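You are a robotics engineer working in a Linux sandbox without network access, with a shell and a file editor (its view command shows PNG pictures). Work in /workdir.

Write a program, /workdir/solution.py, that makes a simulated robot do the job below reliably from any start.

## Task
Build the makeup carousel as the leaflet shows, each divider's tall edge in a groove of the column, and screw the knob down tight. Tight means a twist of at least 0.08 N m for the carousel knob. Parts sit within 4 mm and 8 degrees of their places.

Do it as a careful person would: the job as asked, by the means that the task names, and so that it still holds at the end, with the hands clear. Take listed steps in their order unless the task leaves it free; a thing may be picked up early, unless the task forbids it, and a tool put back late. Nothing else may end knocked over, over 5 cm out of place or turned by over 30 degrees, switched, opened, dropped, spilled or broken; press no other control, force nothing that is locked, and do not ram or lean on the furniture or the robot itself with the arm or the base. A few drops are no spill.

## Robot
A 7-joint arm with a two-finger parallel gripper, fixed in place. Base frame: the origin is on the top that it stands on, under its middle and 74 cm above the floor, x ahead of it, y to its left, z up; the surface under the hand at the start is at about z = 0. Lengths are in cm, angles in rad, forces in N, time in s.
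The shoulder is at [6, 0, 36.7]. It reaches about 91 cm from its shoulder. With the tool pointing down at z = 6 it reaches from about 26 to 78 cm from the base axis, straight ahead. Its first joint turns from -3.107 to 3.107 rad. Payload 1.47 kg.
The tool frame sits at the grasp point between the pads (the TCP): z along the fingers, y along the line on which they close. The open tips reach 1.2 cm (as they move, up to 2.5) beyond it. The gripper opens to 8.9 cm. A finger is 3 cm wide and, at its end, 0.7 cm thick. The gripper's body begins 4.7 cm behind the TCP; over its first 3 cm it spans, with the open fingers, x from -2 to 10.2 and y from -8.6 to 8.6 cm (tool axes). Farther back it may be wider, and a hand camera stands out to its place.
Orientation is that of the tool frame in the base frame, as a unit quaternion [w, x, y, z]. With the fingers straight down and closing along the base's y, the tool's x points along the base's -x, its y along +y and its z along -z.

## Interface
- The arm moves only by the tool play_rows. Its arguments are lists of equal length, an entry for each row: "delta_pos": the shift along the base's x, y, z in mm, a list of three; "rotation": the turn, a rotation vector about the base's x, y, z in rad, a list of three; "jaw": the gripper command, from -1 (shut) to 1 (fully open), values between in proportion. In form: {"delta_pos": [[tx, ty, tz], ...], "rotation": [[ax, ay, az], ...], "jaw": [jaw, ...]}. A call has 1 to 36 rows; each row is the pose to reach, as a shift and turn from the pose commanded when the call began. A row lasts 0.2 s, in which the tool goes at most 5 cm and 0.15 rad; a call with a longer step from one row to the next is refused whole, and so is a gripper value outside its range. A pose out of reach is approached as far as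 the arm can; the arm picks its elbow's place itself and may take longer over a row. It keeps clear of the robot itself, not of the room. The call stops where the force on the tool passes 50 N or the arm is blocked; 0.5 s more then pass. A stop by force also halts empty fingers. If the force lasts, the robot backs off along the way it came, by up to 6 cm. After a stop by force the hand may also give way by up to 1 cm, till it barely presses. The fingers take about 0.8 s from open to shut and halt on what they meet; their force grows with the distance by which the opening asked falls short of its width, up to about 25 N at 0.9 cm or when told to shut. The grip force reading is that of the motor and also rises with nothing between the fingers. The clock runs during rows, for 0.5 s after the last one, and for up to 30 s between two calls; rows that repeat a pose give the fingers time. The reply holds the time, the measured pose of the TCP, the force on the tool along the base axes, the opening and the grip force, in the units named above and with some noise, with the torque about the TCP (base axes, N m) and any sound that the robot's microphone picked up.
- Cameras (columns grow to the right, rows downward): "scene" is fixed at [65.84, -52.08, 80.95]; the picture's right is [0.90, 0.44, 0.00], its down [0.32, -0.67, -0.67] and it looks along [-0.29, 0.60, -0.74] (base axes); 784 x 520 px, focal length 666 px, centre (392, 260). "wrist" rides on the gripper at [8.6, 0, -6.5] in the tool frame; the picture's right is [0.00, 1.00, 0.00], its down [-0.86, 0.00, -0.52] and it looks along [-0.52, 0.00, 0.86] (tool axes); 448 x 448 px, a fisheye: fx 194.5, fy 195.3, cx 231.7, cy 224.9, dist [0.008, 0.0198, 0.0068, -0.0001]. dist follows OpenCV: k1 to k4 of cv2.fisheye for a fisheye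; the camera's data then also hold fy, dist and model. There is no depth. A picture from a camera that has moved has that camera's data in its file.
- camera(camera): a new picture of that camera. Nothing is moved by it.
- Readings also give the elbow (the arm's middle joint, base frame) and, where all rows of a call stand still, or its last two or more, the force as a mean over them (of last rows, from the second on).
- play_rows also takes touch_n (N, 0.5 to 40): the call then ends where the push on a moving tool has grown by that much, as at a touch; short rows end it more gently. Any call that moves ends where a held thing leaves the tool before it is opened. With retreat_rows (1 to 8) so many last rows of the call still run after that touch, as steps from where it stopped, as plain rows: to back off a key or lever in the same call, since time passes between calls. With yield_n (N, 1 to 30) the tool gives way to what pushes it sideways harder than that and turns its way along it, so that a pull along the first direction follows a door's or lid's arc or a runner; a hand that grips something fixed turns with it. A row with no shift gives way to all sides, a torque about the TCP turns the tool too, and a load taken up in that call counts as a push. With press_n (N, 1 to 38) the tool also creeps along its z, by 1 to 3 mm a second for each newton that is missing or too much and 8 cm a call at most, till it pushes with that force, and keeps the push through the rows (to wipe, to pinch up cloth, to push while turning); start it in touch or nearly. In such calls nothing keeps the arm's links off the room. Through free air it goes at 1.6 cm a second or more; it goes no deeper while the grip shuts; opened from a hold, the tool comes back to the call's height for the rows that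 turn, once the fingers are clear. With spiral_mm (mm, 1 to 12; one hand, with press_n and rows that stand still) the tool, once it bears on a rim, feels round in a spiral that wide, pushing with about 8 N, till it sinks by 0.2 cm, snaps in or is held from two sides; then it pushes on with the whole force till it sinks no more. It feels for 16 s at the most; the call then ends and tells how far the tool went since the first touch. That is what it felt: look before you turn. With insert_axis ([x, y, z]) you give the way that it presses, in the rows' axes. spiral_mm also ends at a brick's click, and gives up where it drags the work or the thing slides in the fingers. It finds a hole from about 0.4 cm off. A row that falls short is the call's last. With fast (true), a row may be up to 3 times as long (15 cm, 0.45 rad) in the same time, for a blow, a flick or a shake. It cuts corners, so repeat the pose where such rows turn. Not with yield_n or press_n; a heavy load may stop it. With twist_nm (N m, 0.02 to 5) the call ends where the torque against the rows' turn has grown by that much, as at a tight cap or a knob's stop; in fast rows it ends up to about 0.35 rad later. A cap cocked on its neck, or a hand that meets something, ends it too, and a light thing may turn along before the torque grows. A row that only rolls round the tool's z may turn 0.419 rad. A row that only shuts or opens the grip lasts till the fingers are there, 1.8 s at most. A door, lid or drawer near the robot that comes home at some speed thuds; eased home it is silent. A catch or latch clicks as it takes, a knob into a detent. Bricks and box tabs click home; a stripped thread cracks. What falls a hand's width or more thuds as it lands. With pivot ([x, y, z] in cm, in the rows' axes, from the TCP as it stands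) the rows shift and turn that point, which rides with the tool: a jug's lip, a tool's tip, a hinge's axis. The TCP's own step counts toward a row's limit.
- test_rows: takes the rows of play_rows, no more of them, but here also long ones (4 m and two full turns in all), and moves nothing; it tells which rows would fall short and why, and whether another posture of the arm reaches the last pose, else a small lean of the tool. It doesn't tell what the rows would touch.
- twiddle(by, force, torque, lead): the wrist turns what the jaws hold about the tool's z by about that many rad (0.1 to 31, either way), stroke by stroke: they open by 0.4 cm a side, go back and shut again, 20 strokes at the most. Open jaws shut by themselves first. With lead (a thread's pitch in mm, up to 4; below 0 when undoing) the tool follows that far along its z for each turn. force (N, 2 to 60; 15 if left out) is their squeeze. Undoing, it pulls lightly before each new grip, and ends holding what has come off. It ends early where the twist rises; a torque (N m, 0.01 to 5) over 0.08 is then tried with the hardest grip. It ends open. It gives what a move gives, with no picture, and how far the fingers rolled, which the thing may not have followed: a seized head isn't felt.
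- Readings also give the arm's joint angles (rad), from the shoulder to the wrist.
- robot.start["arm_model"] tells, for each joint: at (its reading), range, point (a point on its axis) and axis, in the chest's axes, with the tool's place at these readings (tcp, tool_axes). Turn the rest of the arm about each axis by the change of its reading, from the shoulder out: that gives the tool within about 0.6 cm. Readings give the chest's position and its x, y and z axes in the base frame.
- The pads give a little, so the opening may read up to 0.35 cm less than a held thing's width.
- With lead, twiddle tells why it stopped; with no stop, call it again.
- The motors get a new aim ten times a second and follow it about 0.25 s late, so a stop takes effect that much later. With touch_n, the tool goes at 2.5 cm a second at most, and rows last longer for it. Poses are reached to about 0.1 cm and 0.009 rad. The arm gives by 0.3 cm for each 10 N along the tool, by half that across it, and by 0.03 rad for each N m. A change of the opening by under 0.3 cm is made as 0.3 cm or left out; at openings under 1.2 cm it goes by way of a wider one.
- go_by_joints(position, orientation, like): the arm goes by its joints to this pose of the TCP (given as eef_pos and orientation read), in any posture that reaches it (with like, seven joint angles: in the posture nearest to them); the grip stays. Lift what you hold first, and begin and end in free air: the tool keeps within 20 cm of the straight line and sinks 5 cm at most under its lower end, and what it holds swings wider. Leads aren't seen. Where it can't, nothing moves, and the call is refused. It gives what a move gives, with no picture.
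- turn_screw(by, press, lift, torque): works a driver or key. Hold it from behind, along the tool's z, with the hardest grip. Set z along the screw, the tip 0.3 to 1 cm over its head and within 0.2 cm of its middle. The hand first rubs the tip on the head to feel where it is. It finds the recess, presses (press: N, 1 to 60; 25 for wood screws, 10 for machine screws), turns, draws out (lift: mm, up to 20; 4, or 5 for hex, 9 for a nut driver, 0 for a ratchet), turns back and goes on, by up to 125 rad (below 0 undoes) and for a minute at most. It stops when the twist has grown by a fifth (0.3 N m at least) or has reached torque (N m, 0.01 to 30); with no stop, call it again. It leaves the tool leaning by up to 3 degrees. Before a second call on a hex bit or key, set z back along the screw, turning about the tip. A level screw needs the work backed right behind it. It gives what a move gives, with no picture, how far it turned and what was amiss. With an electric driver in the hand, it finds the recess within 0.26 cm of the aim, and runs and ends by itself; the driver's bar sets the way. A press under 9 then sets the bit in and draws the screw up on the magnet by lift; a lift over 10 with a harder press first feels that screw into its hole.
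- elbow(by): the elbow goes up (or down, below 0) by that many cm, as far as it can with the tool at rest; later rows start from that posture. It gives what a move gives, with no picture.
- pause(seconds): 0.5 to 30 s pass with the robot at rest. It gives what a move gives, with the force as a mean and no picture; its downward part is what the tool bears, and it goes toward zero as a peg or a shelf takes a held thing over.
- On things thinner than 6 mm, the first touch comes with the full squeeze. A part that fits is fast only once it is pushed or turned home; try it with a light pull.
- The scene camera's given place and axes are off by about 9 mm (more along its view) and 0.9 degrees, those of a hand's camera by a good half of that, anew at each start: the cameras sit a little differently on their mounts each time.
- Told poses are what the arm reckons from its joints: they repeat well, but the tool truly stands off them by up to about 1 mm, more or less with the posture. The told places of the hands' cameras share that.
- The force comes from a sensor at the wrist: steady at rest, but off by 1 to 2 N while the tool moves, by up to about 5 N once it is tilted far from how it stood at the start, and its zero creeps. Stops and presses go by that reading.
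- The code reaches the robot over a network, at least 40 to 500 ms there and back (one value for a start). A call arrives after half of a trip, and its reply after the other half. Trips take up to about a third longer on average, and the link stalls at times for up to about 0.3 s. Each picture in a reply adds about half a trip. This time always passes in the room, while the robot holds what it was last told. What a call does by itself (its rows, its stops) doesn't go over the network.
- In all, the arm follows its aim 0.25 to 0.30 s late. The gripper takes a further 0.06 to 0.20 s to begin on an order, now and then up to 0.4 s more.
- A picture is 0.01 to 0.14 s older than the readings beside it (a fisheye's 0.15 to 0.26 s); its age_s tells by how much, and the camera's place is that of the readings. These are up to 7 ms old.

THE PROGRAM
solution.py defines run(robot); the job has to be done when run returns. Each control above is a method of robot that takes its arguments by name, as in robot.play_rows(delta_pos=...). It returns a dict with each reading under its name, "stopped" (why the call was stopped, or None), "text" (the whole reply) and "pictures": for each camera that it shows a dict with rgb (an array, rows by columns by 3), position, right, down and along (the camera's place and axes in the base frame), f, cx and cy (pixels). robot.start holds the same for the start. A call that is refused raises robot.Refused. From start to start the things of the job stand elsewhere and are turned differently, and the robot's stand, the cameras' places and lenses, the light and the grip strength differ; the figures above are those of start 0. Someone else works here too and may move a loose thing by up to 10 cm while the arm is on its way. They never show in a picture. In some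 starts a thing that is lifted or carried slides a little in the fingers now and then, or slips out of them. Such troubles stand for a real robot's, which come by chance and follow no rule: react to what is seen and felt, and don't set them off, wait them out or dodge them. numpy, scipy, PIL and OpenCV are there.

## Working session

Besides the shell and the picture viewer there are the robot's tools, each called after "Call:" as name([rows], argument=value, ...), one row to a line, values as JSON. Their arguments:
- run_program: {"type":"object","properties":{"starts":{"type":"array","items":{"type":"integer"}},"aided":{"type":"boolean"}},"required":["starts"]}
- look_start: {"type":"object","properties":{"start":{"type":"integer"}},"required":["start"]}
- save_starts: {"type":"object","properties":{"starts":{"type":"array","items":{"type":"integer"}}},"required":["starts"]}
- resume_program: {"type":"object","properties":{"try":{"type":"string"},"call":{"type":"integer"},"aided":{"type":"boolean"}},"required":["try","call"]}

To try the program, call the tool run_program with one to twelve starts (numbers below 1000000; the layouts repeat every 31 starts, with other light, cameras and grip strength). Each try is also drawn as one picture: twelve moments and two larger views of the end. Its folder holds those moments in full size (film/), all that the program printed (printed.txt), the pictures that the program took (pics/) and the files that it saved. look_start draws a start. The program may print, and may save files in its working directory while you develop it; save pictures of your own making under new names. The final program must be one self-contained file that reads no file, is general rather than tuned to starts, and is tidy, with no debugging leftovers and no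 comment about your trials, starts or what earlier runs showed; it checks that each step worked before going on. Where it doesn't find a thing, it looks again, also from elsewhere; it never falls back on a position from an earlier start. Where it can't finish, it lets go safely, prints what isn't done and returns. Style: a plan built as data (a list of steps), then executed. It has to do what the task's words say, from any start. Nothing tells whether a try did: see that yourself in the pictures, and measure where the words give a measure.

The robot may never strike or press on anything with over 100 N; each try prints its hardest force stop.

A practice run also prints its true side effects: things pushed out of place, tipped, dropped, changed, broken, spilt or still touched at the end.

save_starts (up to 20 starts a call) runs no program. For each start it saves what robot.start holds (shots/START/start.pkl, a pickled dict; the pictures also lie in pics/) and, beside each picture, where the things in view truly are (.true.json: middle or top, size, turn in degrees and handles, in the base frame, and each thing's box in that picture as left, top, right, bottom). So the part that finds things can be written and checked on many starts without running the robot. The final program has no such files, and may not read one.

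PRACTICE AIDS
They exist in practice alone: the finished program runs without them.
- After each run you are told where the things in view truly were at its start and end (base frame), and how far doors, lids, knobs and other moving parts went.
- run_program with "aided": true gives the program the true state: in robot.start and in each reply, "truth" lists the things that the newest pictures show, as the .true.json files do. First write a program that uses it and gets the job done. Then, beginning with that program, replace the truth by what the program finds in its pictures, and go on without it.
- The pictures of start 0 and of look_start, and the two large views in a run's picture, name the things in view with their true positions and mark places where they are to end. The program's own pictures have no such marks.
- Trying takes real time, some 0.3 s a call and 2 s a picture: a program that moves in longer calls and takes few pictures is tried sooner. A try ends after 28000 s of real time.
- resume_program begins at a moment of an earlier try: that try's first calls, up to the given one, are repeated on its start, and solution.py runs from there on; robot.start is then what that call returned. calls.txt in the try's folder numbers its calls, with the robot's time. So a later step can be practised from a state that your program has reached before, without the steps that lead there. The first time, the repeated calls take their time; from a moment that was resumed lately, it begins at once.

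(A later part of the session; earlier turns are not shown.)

```bash
cd /workdir && cat src/d_fit.py src/e_search.py
```

```text
# ---------------------------------------------------------------- fitting shapes to pictures

@dataclass
class Edges:
    """Points of a model, and where a picture shows the edges that belong to them."""
    view: View
    points: np.ndarray
    found: np.ndarray
    normals: np.ndarray

    def misfit(self, pose):
        return ((self.view.pixels(pose(self.points)) - self.found) * self.normals).sum(1)


def find_edges(view, image, pose, points, tangents, reach):
    """The steepest outward fall (in a colour image: change) within reach pixels of each point."""
    at = view.pixels(pose(points))
    normals = (view.pixels(pose(points + 0.01 * tangents)) - at)[:, ::-1] * [-1, 1]
    normals /= np.linalg.norm(normals, axis=1, keepdims=True) + 1e-12
    steps = np.arange(-reach - 1, reach + 1.01, 0.25)
    probes = (at[:, None] + steps[:, None] * normals[:, None]).astype(np.float32)
    slope = 4 * ndimage.gaussian_filter1d(cv2.remap(image, probes, None, cv2.INTER_CUBIC), 2, axis=1, order=1)
    slope = np.linalg.norm(slope, axis=2) if image.ndim == 3 else -slope
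    peak = np.argmax(slope[:, 4:-4], axis=1) + 4
    before, top, after = (slope[np.arange(len(at)), peak + k] for k in (-1, 0, 1))
    offset = steps[peak] + 0.125 * (before - after) / np.minimum(before - 2 * top + after, -1e-9)
    good = (top >= np.maximum(before, after)) & (top > max(0.25 * np.percentile(top, 70), 0.006))
    good &= view.sample(view.glare, pose(points)) >= 0
    return Edges(view, points[good], (at + offset[:, None] * normals)[good], normals[good])


def outline(view, part, pose):
    """Points and tangents, in the part's frame, along its silhouette."""
    sights = pose(part.corners) - view.camera.p
    ahead = sights.mean(0) / np.linalg.norm(sights.mean(0))
    right = np.cross(ahead, [0.6, 0.7, 0.39])
    plane = sights @ np.c_[right, np.cross(ahead, right)] / (sights @ ahead)[:, None]
    ring = part.corners[cv2.convexHull(100 * plane.astype(np.float32), clockwise=True, returnPoints=False)[:, 0]]
    sides = np.roll(ring, -1, axis=0) - ring
    lengths = np.linalg.norm(view.pixels(pose(ring + sides)) - view.pixels(pose(ring)), axis=1)
    marks = np.arange(0.5, 80) / 80 * lengths.sum()
    side = np.searchsorted(np.cumsum(lengths), marks)
    share = 1 - (np.cumsum(lengths)[side] - marks) / lengths[side]
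    return ring[side] + share[:, None] * sides[side], sides[side] / np.linalg.norm(sides[side], axis=1)[:, None]


# The ways in which a fitted thing may move: rows of a shift and a turn, in the base's axes.
TUMBLING = np.eye(6)
FLOATING = TUMBLING[[0, 1, 2, 5]]
SLIDING = TUMBLING[[0, 1, 5]]


def fit(gather, pose, reaches, freedom=SLIDING):
    """Moves a pose onto the edges that gather(pose, reach) finds; also gives their share that fits."""
    share = 0.0
    for reach in reaches:
        found = gather(pose, reach)
        if sum(len(edges.points) for edges in found) < 8:
            return pose, 0.0

        def misfit(x):
            moved, blur = pose.moved(x[1:] @ freedom), 0.6 * np.tanh(x[0])
            return np.concatenate([edges.misfit(moved) + blur for edges in found] + [x[:1], 0.2 * x[1:]])

        result = least_squares(misfit, np.zeros(1 + len(freedom)), loss="cauchy", f_scale=0.2 * reach, max_nfev=15)
        pose, share = pose.moved(result.x[1:] @ freedom), np.mean(abs(result.fun) < 0.6)
    return pose, share


def outline_edges(view, part, pose, reach):
    return find_edges(view, view.shade(part), pose, *outline(view, part, pose), reach)


def fit_outline(views, part, pose, freedom=SLIDING, reaches=(8, 4, 2)):
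    return fit(lambda pose, reach: [outline_edges(view, part, pose, reach) for view in views], pose, reaches, freedom)[0]


def likeness(views, part, pose):
    """1 where the part's colour fills its silhouette and ends there, 0 or less where nothing shows."""
    scores = []
    for view in views:
        shape = np.zeros(view.clear.shape, np.uint8)
        corners = view.pixels(pose(outline(view, part, pose)[0]))
        cv2.fillPoly(shape, [np.round(corners * 16).astype(np.int32)], 1, shift=4)
        near, far = (cv2.dilate(shape, np.ones((size, size), np.uint8)) for size in (3, 9))
        body, border = (shape > 0) & view.clear, (far > near) & view.clear
        if body.sum() > 0.4 * shape.sum() and border.any():
            scores.append(view.shade(part)[body].mean() - view.shade(part)[border].mean())
    return np.mean(scores) if scores else 0.0


def rim_edges(view, part, pose, reach):
    """Edges of a round part's top rim, where that stands out against what lies below."""
    points, tangents = circle(part.radius, part.height, 90 if part.radius > 3 else 30)
    if part.colour == "white":
        usable = ((pose.inverse()(view.camera.p) - points) * np.cross(tangents, UP)).sum(1) < 0
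    else:
        usable = ~(view.sample(view.glare, pose(points * [0.95, 0.95, 1])) > 0.5) | (part is not FOOT)
    channel = view.light[..., 1 if part.colour == "gold" else 2].copy()
    return find_edges(view, channel, pose, points[usable], tangents[usable], reach)


def fit_rim(view, part, pose, freedom=SLIDING):
    return fit(lambda pose, reach: [rim_edges(view, part, pose, reach)], pose, (3, 1.5), freedom)


def column_marks():
    """Points and tangents along the column's top rim and the sides of its grooves; one is along x."""
    rim, along_rim = circle(COLUMN.radius, COLUMN.height, 60)
    sides = np.array([(r, y, COLUMN.height) for r in np.linspace(1.05, 1.85, 8) for y in (-0.23, 0.23)])
    points = np.vstack([rim[2:19], sides])
    tangents = np.vstack([along_rim[2:19], np.tile([1.0, 0, 0], (len(sides), 1))])
    turns = [turn(UP * angle).T for angle in GROOVES]
    return np.vstack([points @ each for each in turns]), np.vstack([tangents @ each for each in turns])


def fit_column(view, pose):
    """The column's exact place and the direction of its grooves, seen from above."""
    pose = fit(lambda pose, reach: [find_edges(view, view.light, pose, *circle(COLUMN.radius, COLUMN.height), reach)],
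               pose, (2.5,), SLIDING[:2])[0]
    rings = pose([circle(radius, COLUMN.height, 180)[0] for radius in np.linspace(1.1, 1.8, 6)])
    colours = np.nan_to_num([view.sample(view.rgb[..., channel], rings) for channel in range(3)])
    contrast = np.linalg.norm(colours - ndimage.median_filter(colours, (1, 1, 33), mode="wrap"), axis=0)
    profile = ndimage.uniform_filter1d(np.sqrt(contrast).reshape(-1, 60).mean(0), 9, mode="wrap")
    pose = pose.moved([0, 0, 0, 0, 0, wrap(profile.argmax() * np.pi / 30) / 3])
    return fit(lambda pose, reach: [find_edges(view, view.light, pose, *column_marks(), reach)], pose, (2, 1.5, 1.5))


def fit_held(view, part, pose):
    """The column or knob between the fingers, from its top rim and the near side of its lower edge."""
    ahead, beside = view.tool.R[:, 0], view.tool.R[:, 1]
    rim, foot = circle(part.radius, part.height, 48), np.array(circle(part.corners[0, 0], 0))
    foot = foot[:, foot[0] @ pose.R.T @ ahead > 0.6 * part.corners[0, 0]]
    slides = np.array([x * ahead - z * UP for x in np.arange(-0.8, 0.81, 0.07) for z in np.arange(-0.4, 2.4, 0.07)])

    def along(image, points):
        return np.nan_to_num(view.sample(image, pose(points) + slides[:, None])).mean(1)

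    gold = ndimage.gaussian_filter(view.shade(part), 1.5)
    slope = np.sqrt(ndimage.gaussian_gradient_magnitude(view.rgb[..., 1], 1.2))
    far = rim[0][rim[0] @ pose.R.T @ ahead < -0.5 * part.radius]
    score = along(slope, rim[0])
    score = 1.5 * score / score.max() + sum(along(gold, arc * [0.75, 0.75, 1]) - along(gold, arc * [1.2, 1.2, 1])
                                            for arc in (far, foot[0]))
    tipping = [np.r_[np.cross(axis, -UP * part.height), axis] / 10 for axis in (ahead, beside)]

    def gather(pose, reach):
        return [find_edges(view, view.rgb / 255, pose, *rim, min(reach, 2.5)),
                find_edges(view, view.shade(part) if reach > 3 else view.rgb / 255, pose, *foot, reach)]

    freedom = np.vstack([TUMBLING[:3]] + tipping * (part is COLUMN))
    return fit(gather, pose.shifted(slides[score.argmax()]), (8, 3, 1.5), freedom)


def calibrate(views, marks, mount, reaches, trust):
    """The camera mount with which round marks stand at the same places in all views.

    marks: (part, pose, the views that show it); trust: how firmly the given mount is kept.
    Gives the mount, the marks' poses and the share of the edges that fit.
    """
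    x = np.r_[mount, np.ravel([[*pose.p[:2], 0] for _, pose, _ in marks])]

    def unpack(x):
        for view in views:
            view.camera = view.told.nudged(x[:6])
        return [Pose([px, py, 0]) for px, py, _ in x[6:].reshape(-1, 3)]

    def misfit(x):
        gaps = [edges.misfit(pose) + blur for pose, blur, seen in zip(unpack(x), x[8::3], found) for edges in seen]
        return np.concatenate(gaps + [x[8::3], (x[:6] - mount) * trust * [1, 1, 1, 50, 50, 50]])

    for reach in reaches:
        found = [[(outline_edges if reach > 3 else rim_edges)(view, part, pose, reach) for view in seen_in]
                 for (part, _, seen_in), pose in zip(marks, unpack(x))]
        result = least_squares(misfit, x, loss="cauchy", f_scale=0.15 * reach, x_scale="jac", max_nfev=20)
        x = result.x
    for view in views:
        view.use_mount(x[:6])
    return x[:6], unpack(x), np.mean(abs(result.fun) < 0.5)


def find_hole(view, expected):
    """The ray to the middle of the dark hole that lies near the expected point, or None."""
    column, row = np.round(view.pixels(expected)).astype(int)
    grey = view.light.mean(2)
    smooth = ndimage.gaussian_filter(grey, 1.2)
    floor = cv2.morphologyEx(smooth, cv2.MORPH_CLOSE, cv2.getStructuringElement(cv2.MORPH_ELLIPSE, (21, 21)))
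    rows, columns = np.indices(grey.shape)
    depth = (1 - smooth / (floor + 1e-4)) * (np.hypot(rows - row, columns - column) < 30)
    depth *= cv2.blur(view.shades["white"], (21, 21)) > 0.5
    if depth.max() < 0.35:
        return None
    labels, _ = ndimage.label(depth > depth.max() / 2)
    hole = ndimage.binary_dilation(labels == labels.flat[depth.argmax()], iterations=2)
    return view.rays(ndimage.center_of_mass(np.clip(depth - 0.3 * depth.max(), 0, None) * hole)[::-1])


def find_tip(view, pose):
    """The ray to the lower end of a held divider's tall edge, seen against the white dish, or None."""
    across, along = np.linspace(-1.2, 1.2, 81), np.arange(1.3, -2.7, -0.03)
    stands_out = view.blush - 0.25 * np.log(cv2.GaussianBlur(view.rgb[..., 1], (0, 0), 0.7) + 4)
    strip = view.sample(stands_out, pose(np.stack(np.meshgrid(along, across, [0]), -1)[:, :, 0])).T
    strip = np.nan_to_num(strip - np.linspace(strip[:, :10].mean(1), strip[:, -10:].mean(1), 81).T)[:, 15:-15]
    strength = ndimage.uniform_filter1d(strip, 13).max(1)
    falls = np.convolve(strength, np.repeat([-1, 1], 6) / 6, "same")
    for gone in range(16, len(along) - 14):
        if strength[gone:gone + 12].max() < 0.085 < np.median(strength[gone - 16:gone]):
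            end = gone - 10 + falls[gone - 10:gone + 1].argmax()
            rows = slice(max(end - 35, 0), end - 4)
            weights = np.clip(strip[rows] - 0.4 * strip[rows].max(1, keepdims=True), 1e-6, None)
            middle = np.polyfit(along[rows], weights @ across[15:-15] / weights.sum(1), 1)
            return unit(pose([along[end], np.polyval(middle, along[end]), 0]) - view.camera.p)
    return None

# ---------------------------------------------------------------- searching the table

GRID_STEP = 0.4


def table_map(views, part, centre, span, height):
    """A grid over the table, and per view how much each of its points has the part's colour."""
    ticks = np.arange(-span, span, GRID_STEP)
    grid = np.stack(np.meshgrid(ticks + centre[0], ticks + centre[1], [height]), -1)[:, :, 0]
    return grid, np.ma.masked_invalid([view.sample(view.shade(part), grid) for view in views])


def blobs(views, part, centre, span, height):
    """Middle, long direction and area of each patch in which most views see the part's colour."""
    grid, seen = table_map(views, part, centre, span, height)
    agreed = (seen.mean(0).filled(0) > 0.75) & (seen.count(0) >= min(2, len(views)))
    labels, count = ndimage.label(agreed, np.ones((3, 3)))
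    for label in range(1, count + 1):
        points = grid[labels == label][:, :2]
        if len(points) >= 5:
            long_way = np.linalg.eigh(np.cov(points.T))[1][:, 1]
            yield points.mean(0), np.arctan2(long_way[1], long_way[0]), len(points) * GRID_STEP ** 2


def round_guesses(views, part, centre, span, base=0.0):
    """Upright poses at the places where a disc of the part's size and colour stands out best."""
    grid, seen = table_map(views, part, centre, span, base + part.height / 2)
    distance = GRID_STEP * np.hypot(*np.mgrid[-32:33, -32:33])
    body = (distance > part.radius - 4.3) & (distance < 0.9 * part.radius)
    border = (distance > part.radius + 1) & (distance < part.radius + 2.5)
    colour = np.ma.masked_where(seen.count(0) < min(2, len(views)), seen.mean(0))
    score = (cv2.filter2D(colour.filled(0), -1, body / body.sum(), borderType=cv2.BORDER_CONSTANT)
             - cv2.filter2D(colour.filled(0.5), -1, border / border.sum()))
    peaks = (score == ndimage.maximum_filter(score, 9)) & (score > 0.25)
    return [Pose([x, y, base]) for x, y, _ in grid[peaks][np.argsort(-score[peaks])[:6]]]


def divider_guesses(views, centre, span):
    for middle, direction, area in blobs(views, DIVIDER, centre, span, 5.0):
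        if area < 25:
            for yaw in (direction, direction + np.pi):
                yield Pose.upright(*middle, SLOT_FLOOR, yaw) @ Pose([-4.1, 0, 0])


def best_matches(views, part, guesses):
    """The guesses, fitted, that look like the part: best first, and one for each place."""
    fitted = [fit_outline(views, part, guess) for guess in guesses]
    matches = []
    for score, pose in sorted(((likeness(views, part, pose), pose) for pose in fitted), key=lambda pair: -pair[0]):
        if score > 0.45 and all(flat(pose(part.middle) - other(part.middle)) > 3 for other in matches):
            matches.append(pose)
    return matches


def find_leaflet(views, centre, span):
    """Finds the leaflet by its lower edge: white behind it, bare table before it and beside it."""
    grid, seen = table_map(views, LEAFLET, centre, span, 1.0)
    white = (seen.mean(0) - 0.5).filled(0).astype(np.float32)
    y, x = GRID_STEP * np.mgrid[-72:73, -72:73]
    best = (-np.inf, None)
    for yaw in np.arange(0, 2 * np.pi, 0.05):
        behind, beside = x * np.cos(yaw) + y * np.sin(yaw), abs(y * np.cos(yaw) - x * np.sin(yaw))
        face = (beside < 20.5) & (behind > 0.5) & (behind < 4)
        front = (beside < 21) & (behind < -0.5) & (behind > -3)
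        ends = (beside > 22) & (beside < 27) & (behind > 0) & (behind < 3)
        kernel = face / face.sum() - 0.6 * front / front.sum() - 0.4 * ends / ends.sum()
        score = cv2.filter2D(white, -1, kernel.astype(np.float32), borderType=cv2.BORDER_CONSTANT)
        if score.max() > best[0]:
            best = (score.max(), Pose.upright(*grid[np.unravel_index(score.argmax(), score.shape)][:2], 0, yaw))
    return best[1] if best[0] > 0.55 else None


def surface(part, count, random):
    """Points spread over a part's hull, and the hull's normals there."""
    hull = ConvexHull(part.corners)
    faces = part.corners[hull.simplices]
    areas = np.linalg.norm(np.cross(faces[:, 1] - faces[:, 0], faces[:, 2] - faces[:, 0]), axis=1)
    chosen = np.searchsorted(np.cumsum(areas), (np.arange(count) + 0.5) / count * areas.sum())
    return np.einsum("nk,nkj->nj", random.dirichlet([1, 1, 1], count), faces[chosen]), hull.equations[chosen, :3]


def rested(part, pose):
    """The pose, laid exactly on the table if the part nearly lies on it with one of its faces."""
    normals = ConvexHull(part.corners).equations[:, :3] @ pose.R.T
    lowest = normals[normals[:, 2].argmin()]
    if lowest[2] < -0.994 and pose(part.corners)[:, 2].min() < 0.5:
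        axes = turn(np.cross(lowest, -UP)) @ pose.R
        pose = Pose(pose(part.middle) - axes @ part.middle, axes)
        return pose.shifted(-UP * pose(part.corners)[:, 2].min())
    return pose.shifted(-UP * min(pose(part.corners)[:, 2].min(), 0))


def fallen_guesses(views, part, seeds, random):
    """Poses of any attitude, bred from the seed points, whose silhouettes cover the most of the part's colour."""
    points, normals = surface(part, 120, random)
    gains = [np.where(view.clear, view.shade(part) - 0.5, 0).astype(np.float32) for view in views]

    def cover(middles, axes):
        placed = (points - part.middle) @ axes.transpose(0, 2, 1) + middles[:, None]
        total = 0
        for view, gain in zip(views, gains):
            sights = placed - view.camera.p
            areas = abs((sights @ axes * normals).sum(2)) / np.linalg.norm(sights, axis=2) ** 3
            total += (cv2.remap(gain, view.pixels(placed).astype(np.float32), None, cv2.INTER_LINEAR) * areas).sum(1)
        return total

    def on_table(middles, axes):
        lowest = (axes[:, 2] @ (part.corners - part.middle).T).min(1) + middles[:, 2]
        return middles - np.outer(np.minimum(lowest, 0), UP)

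    axes = turn(random.normal(0, 2, (len(seeds), 3)))
    middles = on_table(seeds, axes)
    scores = cover(middles, axes)
    for spread in np.geomspace(1, 0.08, 6):
        for _ in range(25):
            tried_axes = turn(random.normal(0, 0.4 * spread, middles.shape)) @ axes
            tried = on_table(middles + random.normal(0, 0.8 * spread, middles.shape), tried_axes)
            tried_scores = cover(tried, tried_axes)
            better = tried_scores > scores
            middles[better], axes[better], scores[better] = tried[better], tried_axes[better], tried_scores[better]
        best = np.argsort(-scores)[:max(len(scores) // 2, 8)]
        middles, axes, scores = middles[best], axes[best], scores[best]
    return [Pose(middle - each @ part.middle, each) for middle, each in zip(middles, axes)]
```

```bash
cd /workdir && cat src/f_arm.py src/g_room.py
```

```text
# ---------------------------------------------------------------- the arm

WRIST_LENGTH, WRIST_OFFSET, WRIST_RADIUS, WRIST_REACH = 24.7, 7.6, 7.5, 64.2
NEAREST_WRIST = 21.5    # from the shoulder's axis
MAX_TWIST = 2.9         # of the tool's x from the direction away from the base


def twist_of(tool):
    return wrap(tool.yaw - bearing(tool.p))


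def wrist_of(tool):
    return tool([0, 0, -WRIST_LENGTH])


def wrist_joint(tool):
    """Where the forearm ends, with the wrist bent toward the shoulder."""
    to_shoulder, along = SHOULDER - wrist_of(tool), tool.R[:, 2]
    return wrist_of(tool) + WRIST_OFFSET * unit(to_shoulder - (to_shoulder @ along) * along)


def lean_of(tool):
    return np.arctan2(flat(tool.R[:, 2]), -tool.R[2, 2])


def overreach(tool):
    """How far a pose lies outside the arm's range: above 0 too far out, below 0 too near."""
    too_far = np.linalg.norm(wrist_joint(tool) - SHOULDER) - WRIST_REACH
    return max(too_far, 0) + min(flat(wrist_of(tool) - SHOULDER) - NEAREST_WRIST, 0)


def within_reach(tool):
    for _ in range(4):
        tool = tool.shifted(-overreach(tool) * heading(bearing(tool.p)))
    return tool


def plumb(tool):
    return within_reach(Pose(tool.p, pointing_down(tool.yaw)))


def blend(start, goal, share):
    return Pose(start.p + share * (goal.p - start.p), turn(share * turn_between(start.R, goal.R)) @ start.R)


def eased(distance, angle, step):
    """Shares of a way, one for each row, that start and end gently."""
    count = int(np.ceil(1.6 * max(distance / step, angle / 0.135, 0.6)))
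    return (1 - np.cos(np.pi * np.arange(1, count + 1) / count)) / 2


def line(start, goal, step):
    angle = np.linalg.norm(turn_between(start.R, goal.R))
    return [blend(start, goal, share) for share in eased(np.linalg.norm(goal.p - start.p), angle, step)]


def crossing(start, goal, height, step):
    """A level way from over one pose to over another that keeps the last joint within its range."""
    twists = np.array([twist_of(start), twist_of(goal)])
    leans = [Pose(axes=turn(-UP * pose.yaw) @ pose.R) for pose in (start, goal)]
    nearest = min(flat(start.p - SHOULDER), flat(goal.p - SHOULDER), 30)
    swing = abs(twists[1] - twists[0]) + 1.3 * abs(wrap(bearing(goal.p) - bearing(start.p)))
    swing += np.linalg.norm(turn_between(leans[0].R, leans[1].R))
    poses = []
    for share in [0, *eased(1.2 * flat(goal.p - start.p), swing, step)]:
        point = start.p + share * (goal.p - start.p)
        point += heading(bearing(point)) * max(nearest - flat(point - SHOULDER), 0)
        axes = turn(UP * (bearing(point) + np.interp(share, [0, 1], twists))) @ blend(*leans, share).R
        poses.append(within_reach(Pose(point, axes).at_height(height)))
    return poses


class Arm:
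    """The robot's controls in terms of poses. Rows count from the commanded pose, which is tracked."""

    def __init__(self, robot):
        self.robot = robot
        self.reading = robot.start
        self.aim = self.pose
        self.jaw = 1.0
        self.mount = np.zeros(6)
        self.told_camera = self.pose.inverse() @ self.view(robot.start).told

    @property
    def pose(self):
        w, x, y, z = self.reading["orientation"]
        return Pose(self.reading["eef_pos"], Rotation.from_quat([x, y, z, w]).as_matrix())

    @property
    def width(self):
        return self.reading["width"]

    @property
    def force(self):
        return np.array(self.reading["wrist_force"])

    @property
    def camera(self):
        """Where the camera sits in the tool's frame."""
        return self.told_camera.nudged(self.mount).p

    @property
    def elbow_swing(self):
        """How far the elbow has wandered sideways from the line to the wrist."""
        return abs((self.reading["elbow"] - SHOULDER) @ heading(bearing(wrist_of(self.pose)) + np.pi / 2))

    @property
    def wrist_flipped(self):
        """Whether the wrist is bent away from the shoulder."""
        joint = self.pose(-WRIST_OFFSET * heading(-self.reading["joint angles"][6]) - WRIST_LENGTH * UP)
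        return np.linalg.norm(joint - wrist_joint(self.pose)) > 1.55 * WRIST_OFFSET

    def look(self):
        self.play([self.aim])
        return self.view(self.robot.camera(camera="wrist"))

    def view(self, reply):
        return View(reply["pictures"]["wrist"], self.pose, self.width, self.mount)

    def play(self, poses, **options):
        """Runs through the poses, one a row; tells whether the tool got to the last one."""
        while poses:
            turns = [turn_between(self.aim.R, pose.R) for pose in poses[:36]]
            turns = list(itertools.takewhile(lambda vector: np.linalg.norm(vector) < 3, turns))
            batch, poses = poses[:len(turns)], poses[len(turns):]
            self.reading = self.robot.play_rows(
                delta_pos=[(10 * (pose.p - self.aim.p)).tolist() for pose in batch],
                rotation=[vector.tolist() for vector in turns], jaw=[self.jaw] * len(batch), **options)
            self.aim = batch[-1]
            if self.reading["stopped"] or np.linalg.norm(self.pose.p - self.aim.p) > 1:
                self.take_over(self.reading)
                return False
        return True

    def move(self, goal, step=3.0):
        if not self.play(line(self.aim, goal, step)):
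            raise Trouble(f"the arm was stopped ({self.reading['stopped'] or 'out of reach'})")
        if np.linalg.norm(self.pose.p - self.aim.p) > 0.2:      # a press has left the commanded pose elsewhere
            self.aim = self.pose

    def feel(self, shift, force, step=0.4):
        """Goes straight on until it meets that force; tells whether it did."""
        start, goal = self.aim, self.aim.shifted(shift)
        count = int(np.ceil(np.linalg.norm(shift) / step))
        if self.play([blend(start, goal, (row + 1) / count) for row in range(count)], touch_n=force):
            return False
        on_line = blend(start, goal, (self.pose.p - start.p) @ shift / (shift @ shift))
        if np.linalg.norm(on_line.p - self.pose.p) < 0.3:
            self.aim = on_line
        return True

    def press(self, force):
        """Pushes down, giving way sideways, until the tool sinks no more."""
        for _ in range(5):
            before = self.pose.p[2]
            self.play([self.aim] * 12, press_n=force, yield_n=2, insert_axis=[0, 0, -1])
            self.aim = self.pose
            if self.pose.p[2] > before - 0.4:
                return

    def settle(self, point, target, axes, tolerance=0.025):
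        """Brings a point of the tool's frame over a target more exactly than one move does."""
        goal = Pose(target - axes @ point, axes)
        self.move(goal, 1.5)
        for _ in range(8):
            error = (target - self.pose(point)) * [1, 1, 0]
            if flat(error) < tolerance:
                return
            goal = goal.shifted(0.4 * error)
            self.play([goal.shifted(0.3 * UP), goal])

    def open_to(self, width):
        self.jaw = float(np.clip(width / 4.45 - 1, -1, 1))
        self.play([self.aim])

    def jump(self, goal):
        """Goes by the joints, ending with the elbow straight over the line to the wrist."""
        x, y, z, w = Rotation.from_matrix(goal.R).as_quat()
        posture = [bearing(wrist_of(goal)), 0, 0, 2, 0, 1.2, -twist_of(goal)]
        self.take_over(self.robot.go_by_joints(position=goal.p.tolist(), orientation=[w, x, y, z], like=posture))

    def twiddle(self, **options):
        """Turns what lies between the fingers; tells whether the twist rose to the torque asked for."""
        self.take_over(self.robot.twiddle(**options))
        self.jaw = float(np.clip(self.width / 4.45 - 1, -1, 1))
        return "twist" in (self.reading["stopped"] or "")

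    def take_over(self, reading):
        """Goes on from where a call has left the tool."""
        self.reading = reading
        self.aim = self.pose
        if "left the tool" in (reading["stopped"] or ""):
            raise Slipped("it slipped out of the fingers")

# ---------------------------------------------------------------- what stands where

def outside(excess):
    return np.linalg.norm(np.maximum(excess, 0), axis=-1) + np.minimum(excess.max(-1), 0)


def box_gaps(points, low, high):
    return outside(np.maximum(low - points, points - high))


def cylinder_gaps(points, radius, height):
    return outside(np.c_[np.hypot(points[:, 0], points[:, 1]) - radius, abs(points[:, 2] - height / 2) - height / 2])


@dataclass(eq=False)
class Thing:
    part: Part
    pose: Pose

    @property
    def middle(self):
        return self.pose(self.part.middle)

    @property
    def corners(self):
        return self.pose(self.part.corners)

    @property
    def standing(self):
        return self.pose.R[2, 2] > 1 - 1e-9

    @property
    def slotted(self):
        """Whether this is a divider that stands in its block."""
        return self.part is DIVIDER and self.standing and self.pose.p[2] > SLOT_FLOOR / 2

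    def gaps(self, points):
        """The distance of each point from this thing, below 0 inside it."""
        local, part = self.pose.inverse()(points), self.part
        if part is DIVIDER:
            sides = ConvexHull(part.corners[:, [0, 2]]).equations
            return outside(np.c_[(local[:, [0, 2]] @ sides[:, :2].T + sides[:, 2]).max(1), abs(local[:, 1]) - 0.2])
        if not part.radius:
            return box_gaps(local, part.corners.min(0), part.corners.max(0))
        solid = cylinder_gaps(local, part.corners[:, 0].max(), part.height)
        if part.colour != "white":
            return solid
        return np.maximum(solid, -cylinder_gaps(local - 0.4 * UP, part.radius - 0.3, 20))


class Room:
    """The things that the hand has to keep clear of."""

    def __init__(self):
        self.leaflet = None
        self.foot = None
        self.block = []
        self.loose = []
        self.built = []     # with poses relative to the foot
        self.places = [np.zeros(2)]     # where things have been seen to stand: there is table between them

    def carousel(self):
        return [Thing(FOOT, self.foot)] + [Thing(thing.part, self.foot @ thing.pose) for thing in self.built]

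    def add(self, thing):
        self.loose.append(thing)
        self.places.append(thing.middle[:2])
        if thing.slotted:
            self.block.append(Thing(BLOCK, thing.pose))

    def fixture_gaps(self, points):
        """Distances from the robot's stand, the leaflet and the wall behind it."""
        gaps = [box_gaps(points, [-14.3, -13.3, 6.8], [14.3, 22.3, 10.2]), cylinder_gaps(points - [6, 0, 0], 8, 45)]
        if self.leaflet is not None:
            behind, beside, height = self.leaflet.inverse()(points).T
            gaps += [outside(np.c_[0.45 * height - 0.89 * behind, abs(beside) - 21, height - 26.5]), 21 - behind]
        return np.min(gaps, axis=0)

    def gaps(self, points, without=()):
        """Distances from everything but the things named; FOOT stands for the whole carousel."""
        gaps = [self.fixture_gaps(points)]
        things = [thing for thing in self.loose + self.block if thing not in without]
        if self.foot is not None and FOOT not in without:
            gaps.append(cylinder_gaps(points - self.foot.p, 0.8, ROD_TIP.height))
            things += self.carousel()
        gaps += [thing.gaps(points) - 0.4 * (thing.part is DIVIDER) for thing in things]    # or it slips between points
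        return np.min(gaps, axis=0)

    def clearance(self, points, without=()):
        return self.gaps(points, without).min()

    def suits_arm(self, tool):
        """Whether the arm reaches the pose and, where the tool leans, keeps its wrist off everything."""
        if overreach(tool) or abs(twist_of(tool)) > MAX_TWIST:
            return False
        joint = wrist_joint(tool)
        return lean_of(tool) < 0.5 or min(self.clearance(joint[None]), joint[2]) > WRIST_RADIUS

    def beyond(self, point):
        """How far a point lies outside the part of the table that is known to be there."""
        return max((ConvexHull(self.places, qhull_options="QJ").equations @ np.r_[point[:2], 1]).max(), 0)

    def has_space_for(self, part, pose):
        """Rules out drawings on the leaflet, and pieces of the robot or of other things."""
        others = [thing for thing in self.loose if thing.part is part] + [FOOT] * (part is FOOT)
        return self.clearance(pose([part.middle]), others) > (0.3 if part.colour == "pink" else 1.0)

    def blank_out(self, view, part, point):
        """The view without the things that could be taken for the part, or could hide it at that point."""
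        things = self.loose + self.block + self.carousel()[bool(self.built):]
        reach = np.linalg.norm(point - view.camera.p) - 1.5
        blanked = [thing for thing in things if thing.part.colour == part.colour
                   or thing.part is not LARGE_DISH and np.linalg.norm(thing.middle - view.camera.p) < reach]
        bodies = [thing.corners for thing in blanked]
        if self.leaflet is not None:
            face = np.linspace(np.linspace(*LEAFLET.corners[:2], 7), np.linspace(*LEAFLET.corners[:1:-1], 7), 5)
            bodies += [self.leaflet(face[i:i + 2, j:j + 2].reshape(-1, 3)) for i in range(4) for j in range(6)]
        return view.without(bodies, [thing.corners for thing in things if thing.part is SMALL_DISH and thing not in blanked])
```

```bash
cd /workdir && cat src/h_scout.py
```

```text
# ---------------------------------------------------------------- moving about and finding things

SURVEY_HEIGHT, SIGHT_HEIGHT = 40.0, 18.5
CLEAR_HEIGHT = ROD_TIP.height + 1.6     # the hand travels above this
CARRY_HEIGHT = CLEAR_HEIGHT + 1.0       # and what it holds above this
COUNTS = {LARGE_DISH: 1, COLUMN: 1, DIVIDER: 3, SMALL_DISH: 1, KNOB: 1}


class Scout:
    """Moves the hand about the table and keeps track of what stands where."""

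    def __init__(self, robot):
        self.arm = Arm(robot)
        self.room = Room()
        self.held = None    # with its pose in the tool's frame
        self.random = np.random.default_rng(0)
        scene = robot.start["pictures"]["scene"]
        self.workplace = scene["position"] - np.array(scene["along"]) * scene["position"][2] / scene["along"][2]

    # -- moving

    def body(self):
        points = hand_points(self.arm.width)
        return points if self.held is None else np.vstack([points, self.held.corners])

    def lifted(self, tool):
        """The pose, raised until the hand and its load are above everything that stands on the table."""
        lack = CLEAR_HEIGHT - tool(self.body())[:, 2].min()
        if self.held is not None:
            lack = max(lack, CARRY_HEIGHT - tool(self.held.corners)[:, 2].min())
        return tool.shifted(max(lack, 0) * UP)

    def cross(self, goal):
        """Up, across at the lowest height that is clear, and down to the goal; tells whether it got there."""
        arm, body, step = self.arm, self.body(), 4.0 if self.held is None else 3.0
        stages = [arm.aim, goal]
        if max(map(lean_of, stages)) > 0.5 and abs(twist_of(goal) - twist_of(arm.aim)) > 0.4:
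            stages[1:1] = map(plumb, stages[:])     # turning a leaning tool would flip the wrist
        lowest = max(self.lifted(pose).p[2] for pose in stages)
        for height in np.arange(lowest, max(lowest + 1, 46), 2.5):
            way = [pose for leg in zip(stages, stages[1:]) for pose in crossing(*leg, height, step)]
            if min(self.room.clearance(pose(body)) for pose in way) > 1.2:
                break
        rise = line(arm.aim, way[0], step) if way[0].p[2] > arm.aim.p[2] + 0.1 else []
        descent = line(way[-1], goal, step) if np.linalg.norm(way[-1].p - goal.p) > 0.01 else []
        arrived = arm.play(rise + way + descent)
        if arm.reading["stopped"]:
            raise Trouble(f"the arm was stopped on its way ({arm.reading['stopped']})")
        return arrived

    def straighten_arm(self, goal):
        """Brings the elbow back over the line to the wrist, high up in free air short of the goal."""
        gate = self.lifted(plumb(goal) if lean_of(goal) > 0.5 else goal).shifted(6 * UP)
        gate = self.free_pose(gate.shifted(heading(bearing(gate.p)) * (40 - flat(wrist_of(gate) - SHOULDER))))
        self.cross(gate)
        note("straighten", round(self.arm.elbow_swing, 1))  #dev
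        with contextlib.suppress(self.arm.robot.Refused):
            self.arm.jump(gate)

    def travel(self, goal):
        """Goes over everything to above the goal, and feels its way down from there."""
        arm, goal = self.arm, within_reach(goal)
        above = within_reach(self.lifted(goal))
        cramped = flat(wrist_of(goal) - SHOULDER) < 29
        swing = arm.elbow_swing + 10 * np.linalg.norm(turn_between(arm.aim.R, goal.R)) * cramped
        if swing > (7 if cramped else 16 if self.held is None else 24):
            self.straighten_arm(above)
        if not self.cross(above) or arm.wrist_flipped:
            self.straighten_arm(above)
            if not self.cross(above):
                raise Trouble("the arm does not get there")
        if above.p[2] > goal.p[2] + 0.05 and arm.feel(goal.p - above.p, 5, 0.5):
            raise Trouble("the hand met something on its way down")

    def free_pose(self, pose):
        """The pose, brought within reach and raised until the hand is clear there."""
        body, pose = self.body(), self.lifted(pose)
        while self.room.clearance(within_reach(pose)(body)) < 1.2 and pose.p[2] < SURVEY_HEIGHT:
            pose = pose.shifted(UP)
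        return within_reach(pose)

    def sight_pose(self, point, axes, height=SIGHT_HEIGHT):
        """The tool's pose with the camera straight over the point."""
        return self.free_pose(Pose(point - axes @ self.arm.camera, axes).at_height(height))

    def look_from(self, pose):
        self.travel(pose)
        return self.arm.look()

    # -- finding

    def twists(self):
        return np.array([2.1, 0, -2.1]) * np.copysign(1, twist_of(self.arm.aim))

    def station(self, point, height):
        away = np.clip(flat(point - SHOULDER), 34, 50 if self.room.leaflet is None else 64)
        return (SHOULDER + away * heading(bearing(point))) * [1, 1, 0] + UP * height

    def survey(self, point, height=SURVEY_HEIGHT):
        """Three views from round a point."""
        centre = self.station(point, height)
        yaws = bearing(centre) + self.twists()
        return [self.look_from(self.free_pose(Pose(centre + 4 * heading(yaw), pointing_down(yaw)))) for yaw in yaws]

    def stations(self):
        """Places from which to look over the table, the likeliest first."""
        centre = self.station(self.workplace, 0)
        outward, sideways = heading(bearing(centre)), heading(bearing(centre) + np.pi / 2)
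        return [centre + 18 * shift for shift in (0, sideways - outward / 2, -sideways - outward / 2, outward)]

    def spot(self, views, part, span=55, base=0.0):
        """Poses at which these views show the part standing."""
        centre = np.mean([view.tool.p for view in views], axis=0)
        guesses = divider_guesses(views, centre, span) if part is DIVIDER else round_guesses(views, part, centre, span, base)
        return [pose for pose in best_matches(views, part, guesses) if base or self.room.has_space_for(part, pose)]

    def spot_dividers(self, views):
        """From afar they merge into one pink patch, so that patch gets a survey of its own."""
        centre = np.mean([view.tool.p for view in views], axis=0)
        patches = sorted(blobs(views, DIVIDER, centre, 55, 5.0), key=lambda blob: -blob[2])
        points = [np.r_[middle, 0] for middle, _, _ in patches]
        points = [point for point in points if self.room.has_space_for(DIVIDER, Pose(point))]
        if not points:
            return []
        near = np.mean([point for point in points if flat(point - points[0]) < 13], axis=0)
        return self.spot(self.survey(near, 26), DIVIDER, 25)

    def missing(self):
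        known = [thing.part for thing in self.room.loose + self.room.built]
        return [part for part, count in COUNTS.items() if known.count(part) < count]

    def take_stock(self, views):
        """Enters those of the missing parts that the views show."""
        for part in self.missing():
            for pose in (self.spot_dividers(views) if part is DIVIDER else self.spot(views, part))[:COUNTS[part]]:
                if all(flat(pose(part.middle) - thing.middle) > 3 for thing in self.room.loose):
                    self.room.add(Thing(part, pose))

    def get_bearings(self):
        """Finds the leaflet and the foot, calibrates the camera over the foot and finds the other parts."""
        arm, room = self.arm, self.room
        arm.move(arm.aim.at_height(SURVEY_HEIGHT), 4)
        first = self.station(self.workplace, SURVEY_HEIGHT)
        self.cross(Pose(first, turn(UP * (bearing(first) - bearing(arm.aim.p))) @ arm.aim.R))
        yaw = bearing(first) + self.twists()[0]
        arm.jump(Pose(first + 4 * heading(yaw), pointing_down(yaw)))
        for station in self.stations()[:1] + self.stations():
            arm.mount = np.zeros(6)
            views = self.survey(station)
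            room.leaflet = room.leaflet or find_leaflet(views, station, 60)
            feet = self.spot(views, FOOT)
            if feet and self.calibrate(views, feet[0]):
                break
        else:
            raise Trouble("the foot was not found")
        room.places.append(room.foot.p[:2])
        self.take_stock(views)
        for station in [room.foot.p, *self.stations()[1:]]:
            if self.missing():
                self.take_stock(self.survey(station))
        note("stock", [(t.part.name, np.round(t.middle, 1).tolist()) for t in room.loose])  #dev

    def calibrate(self, views, foot):
        """Works out the camera's mount from the foot, its rod and the dishes; tells whether all agrees."""
        arm, room = self.arm, self.room
        room.foot = foot
        marks = [(FOOT, foot)] + [(part, pose) for part in (LARGE_DISH, SMALL_DISH) for pose in self.spot(views, part)[:1]]
        axes = [pointing_down(bearing(foot.p) + twist) for twist in self.twists()]
        middling = [self.look_from(self.sight_pose(foot.p - 5 * axes[0][:, 0], axes[0], 30)),
                    self.look_from(self.sight_pose(foot.p + 3 * axes[0][:, 0], axes[0], 21))]
        seen = views + middling
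        arm.mount, (room.foot, *_), share = calibrate(seen, [(*mark, seen) for mark in marks], arm.mount, (14, 8, 4, 2, 1.5), 0.3)
        note("rough", np.round(arm.mount, 3), share)  #dev
        close = [self.look_from(self.sight_pose(room.foot.p, each)) for each in axes]
        marks = [(FOOT, room.foot, middling + close), (ROD_TIP, room.foot, close)]
        arm.mount, (room.foot, _), share = calibrate(seen + close, marks, arm.mount, (3, 2, 1.5), 1.0)
        note("fine", np.round(arm.mount, 3), share, np.round(room.foot.p, 2))  #dev
        views += middling
        return share > 0.7 and min(likeness([view], FOOT, room.foot) for view in close) > 0.6

    def spot_fallen(self, views, part, centre, span):
        """(likeness, pose) of the best match for the part, standing or not, that is no other known thing."""
        views = [self.room.blank_out(view, part, centre) for view in views]
        step = span / 45
        points = np.mgrid[-span:span:step, -span:span:step, 0.3:15:step].reshape(3, -1).T + centre * [1, 1, 0]
        seen = np.ma.masked_invalid([view.sample(view.shade(part), points) for view in views])
        points = points[(seen.mean(0).filled(0) > 0.8) & (seen.count(0) >= 2)]
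        points = points[self.room.fixture_gaps(points) > 0.3]
        if not len(points):
            return 0.0, None
        guesses = fallen_guesses(views, part, self.random.choice(points, 320), self.random)
        standing = self.spot(views, part, span + 8)
        poses = [fit_outline(views, part, guess, TUMBLING, (4, 2, 2)) for guess in guesses + standing]
        matches = [(likeness(views, part, pose) + 0.03 * (pose in standing), pose) for pose in poses + standing]
        note("matches", [(round(s, 2), np.round(p(part.middle), 1).tolist(), round(p.R[2, 2], 2)) for s, p in sorted(matches, key=lambda m: -m[0])[:3]])  #dev
        return max(matches, key=lambda match: match[0])

    def search(self, part, last_seen):
        """Looks for a lost part: first round where it was last seen, then all over the table."""
        self.arm.open_to(8.9)
        for station in [last_seen, *self.stations()]:
            score, pose = self.spot_fallen(self.survey(station, 36), part, np.r_[station[:2], 15], 45)
            if score > 0.3:
                middle = pose(part.middle)
                score, pose = self.spot_fallen(self.survey(middle, 22 + middle[2] / 2), part, middle, 12)
                if score > 0.5:
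                    return Thing(part, pose if pose.R[2, 2] == 1 else rested(part, pose))
        raise Trouble(f"the {part.name} was not found")

    def examine(self, view, thing):
        """The thing's exact pose from a view from above, or None if it isn't there any more."""
        pose = fit_outline([view], thing.part, thing.pose)
        note("examine", thing.part.name, np.round(pose(thing.part.middle) - thing.middle, 2), round(likeness([view], thing.part, pose), 2))  #dev
        if likeness([view], thing.part, pose) < 0.5:
            return None
        if thing.part is DIVIDER or not thing.standing:
            return pose
        if thing.part is COLUMN:
            exact, share = fit_column(view, pose)
        else:
            exact, share = fit_rim(view, thing.part, pose, FLOATING[:3] if thing.part.colour == "white" else SLIDING)
        note("   exact", np.round(exact.p, 2), np.round(exact.p - pose.p, 2), round(share, 2))  #dev
        return exact.at_height(pose.p[2]) if share > 0.6 and abs(exact.p[2] - pose.p[2]) < 0.6 else None
```

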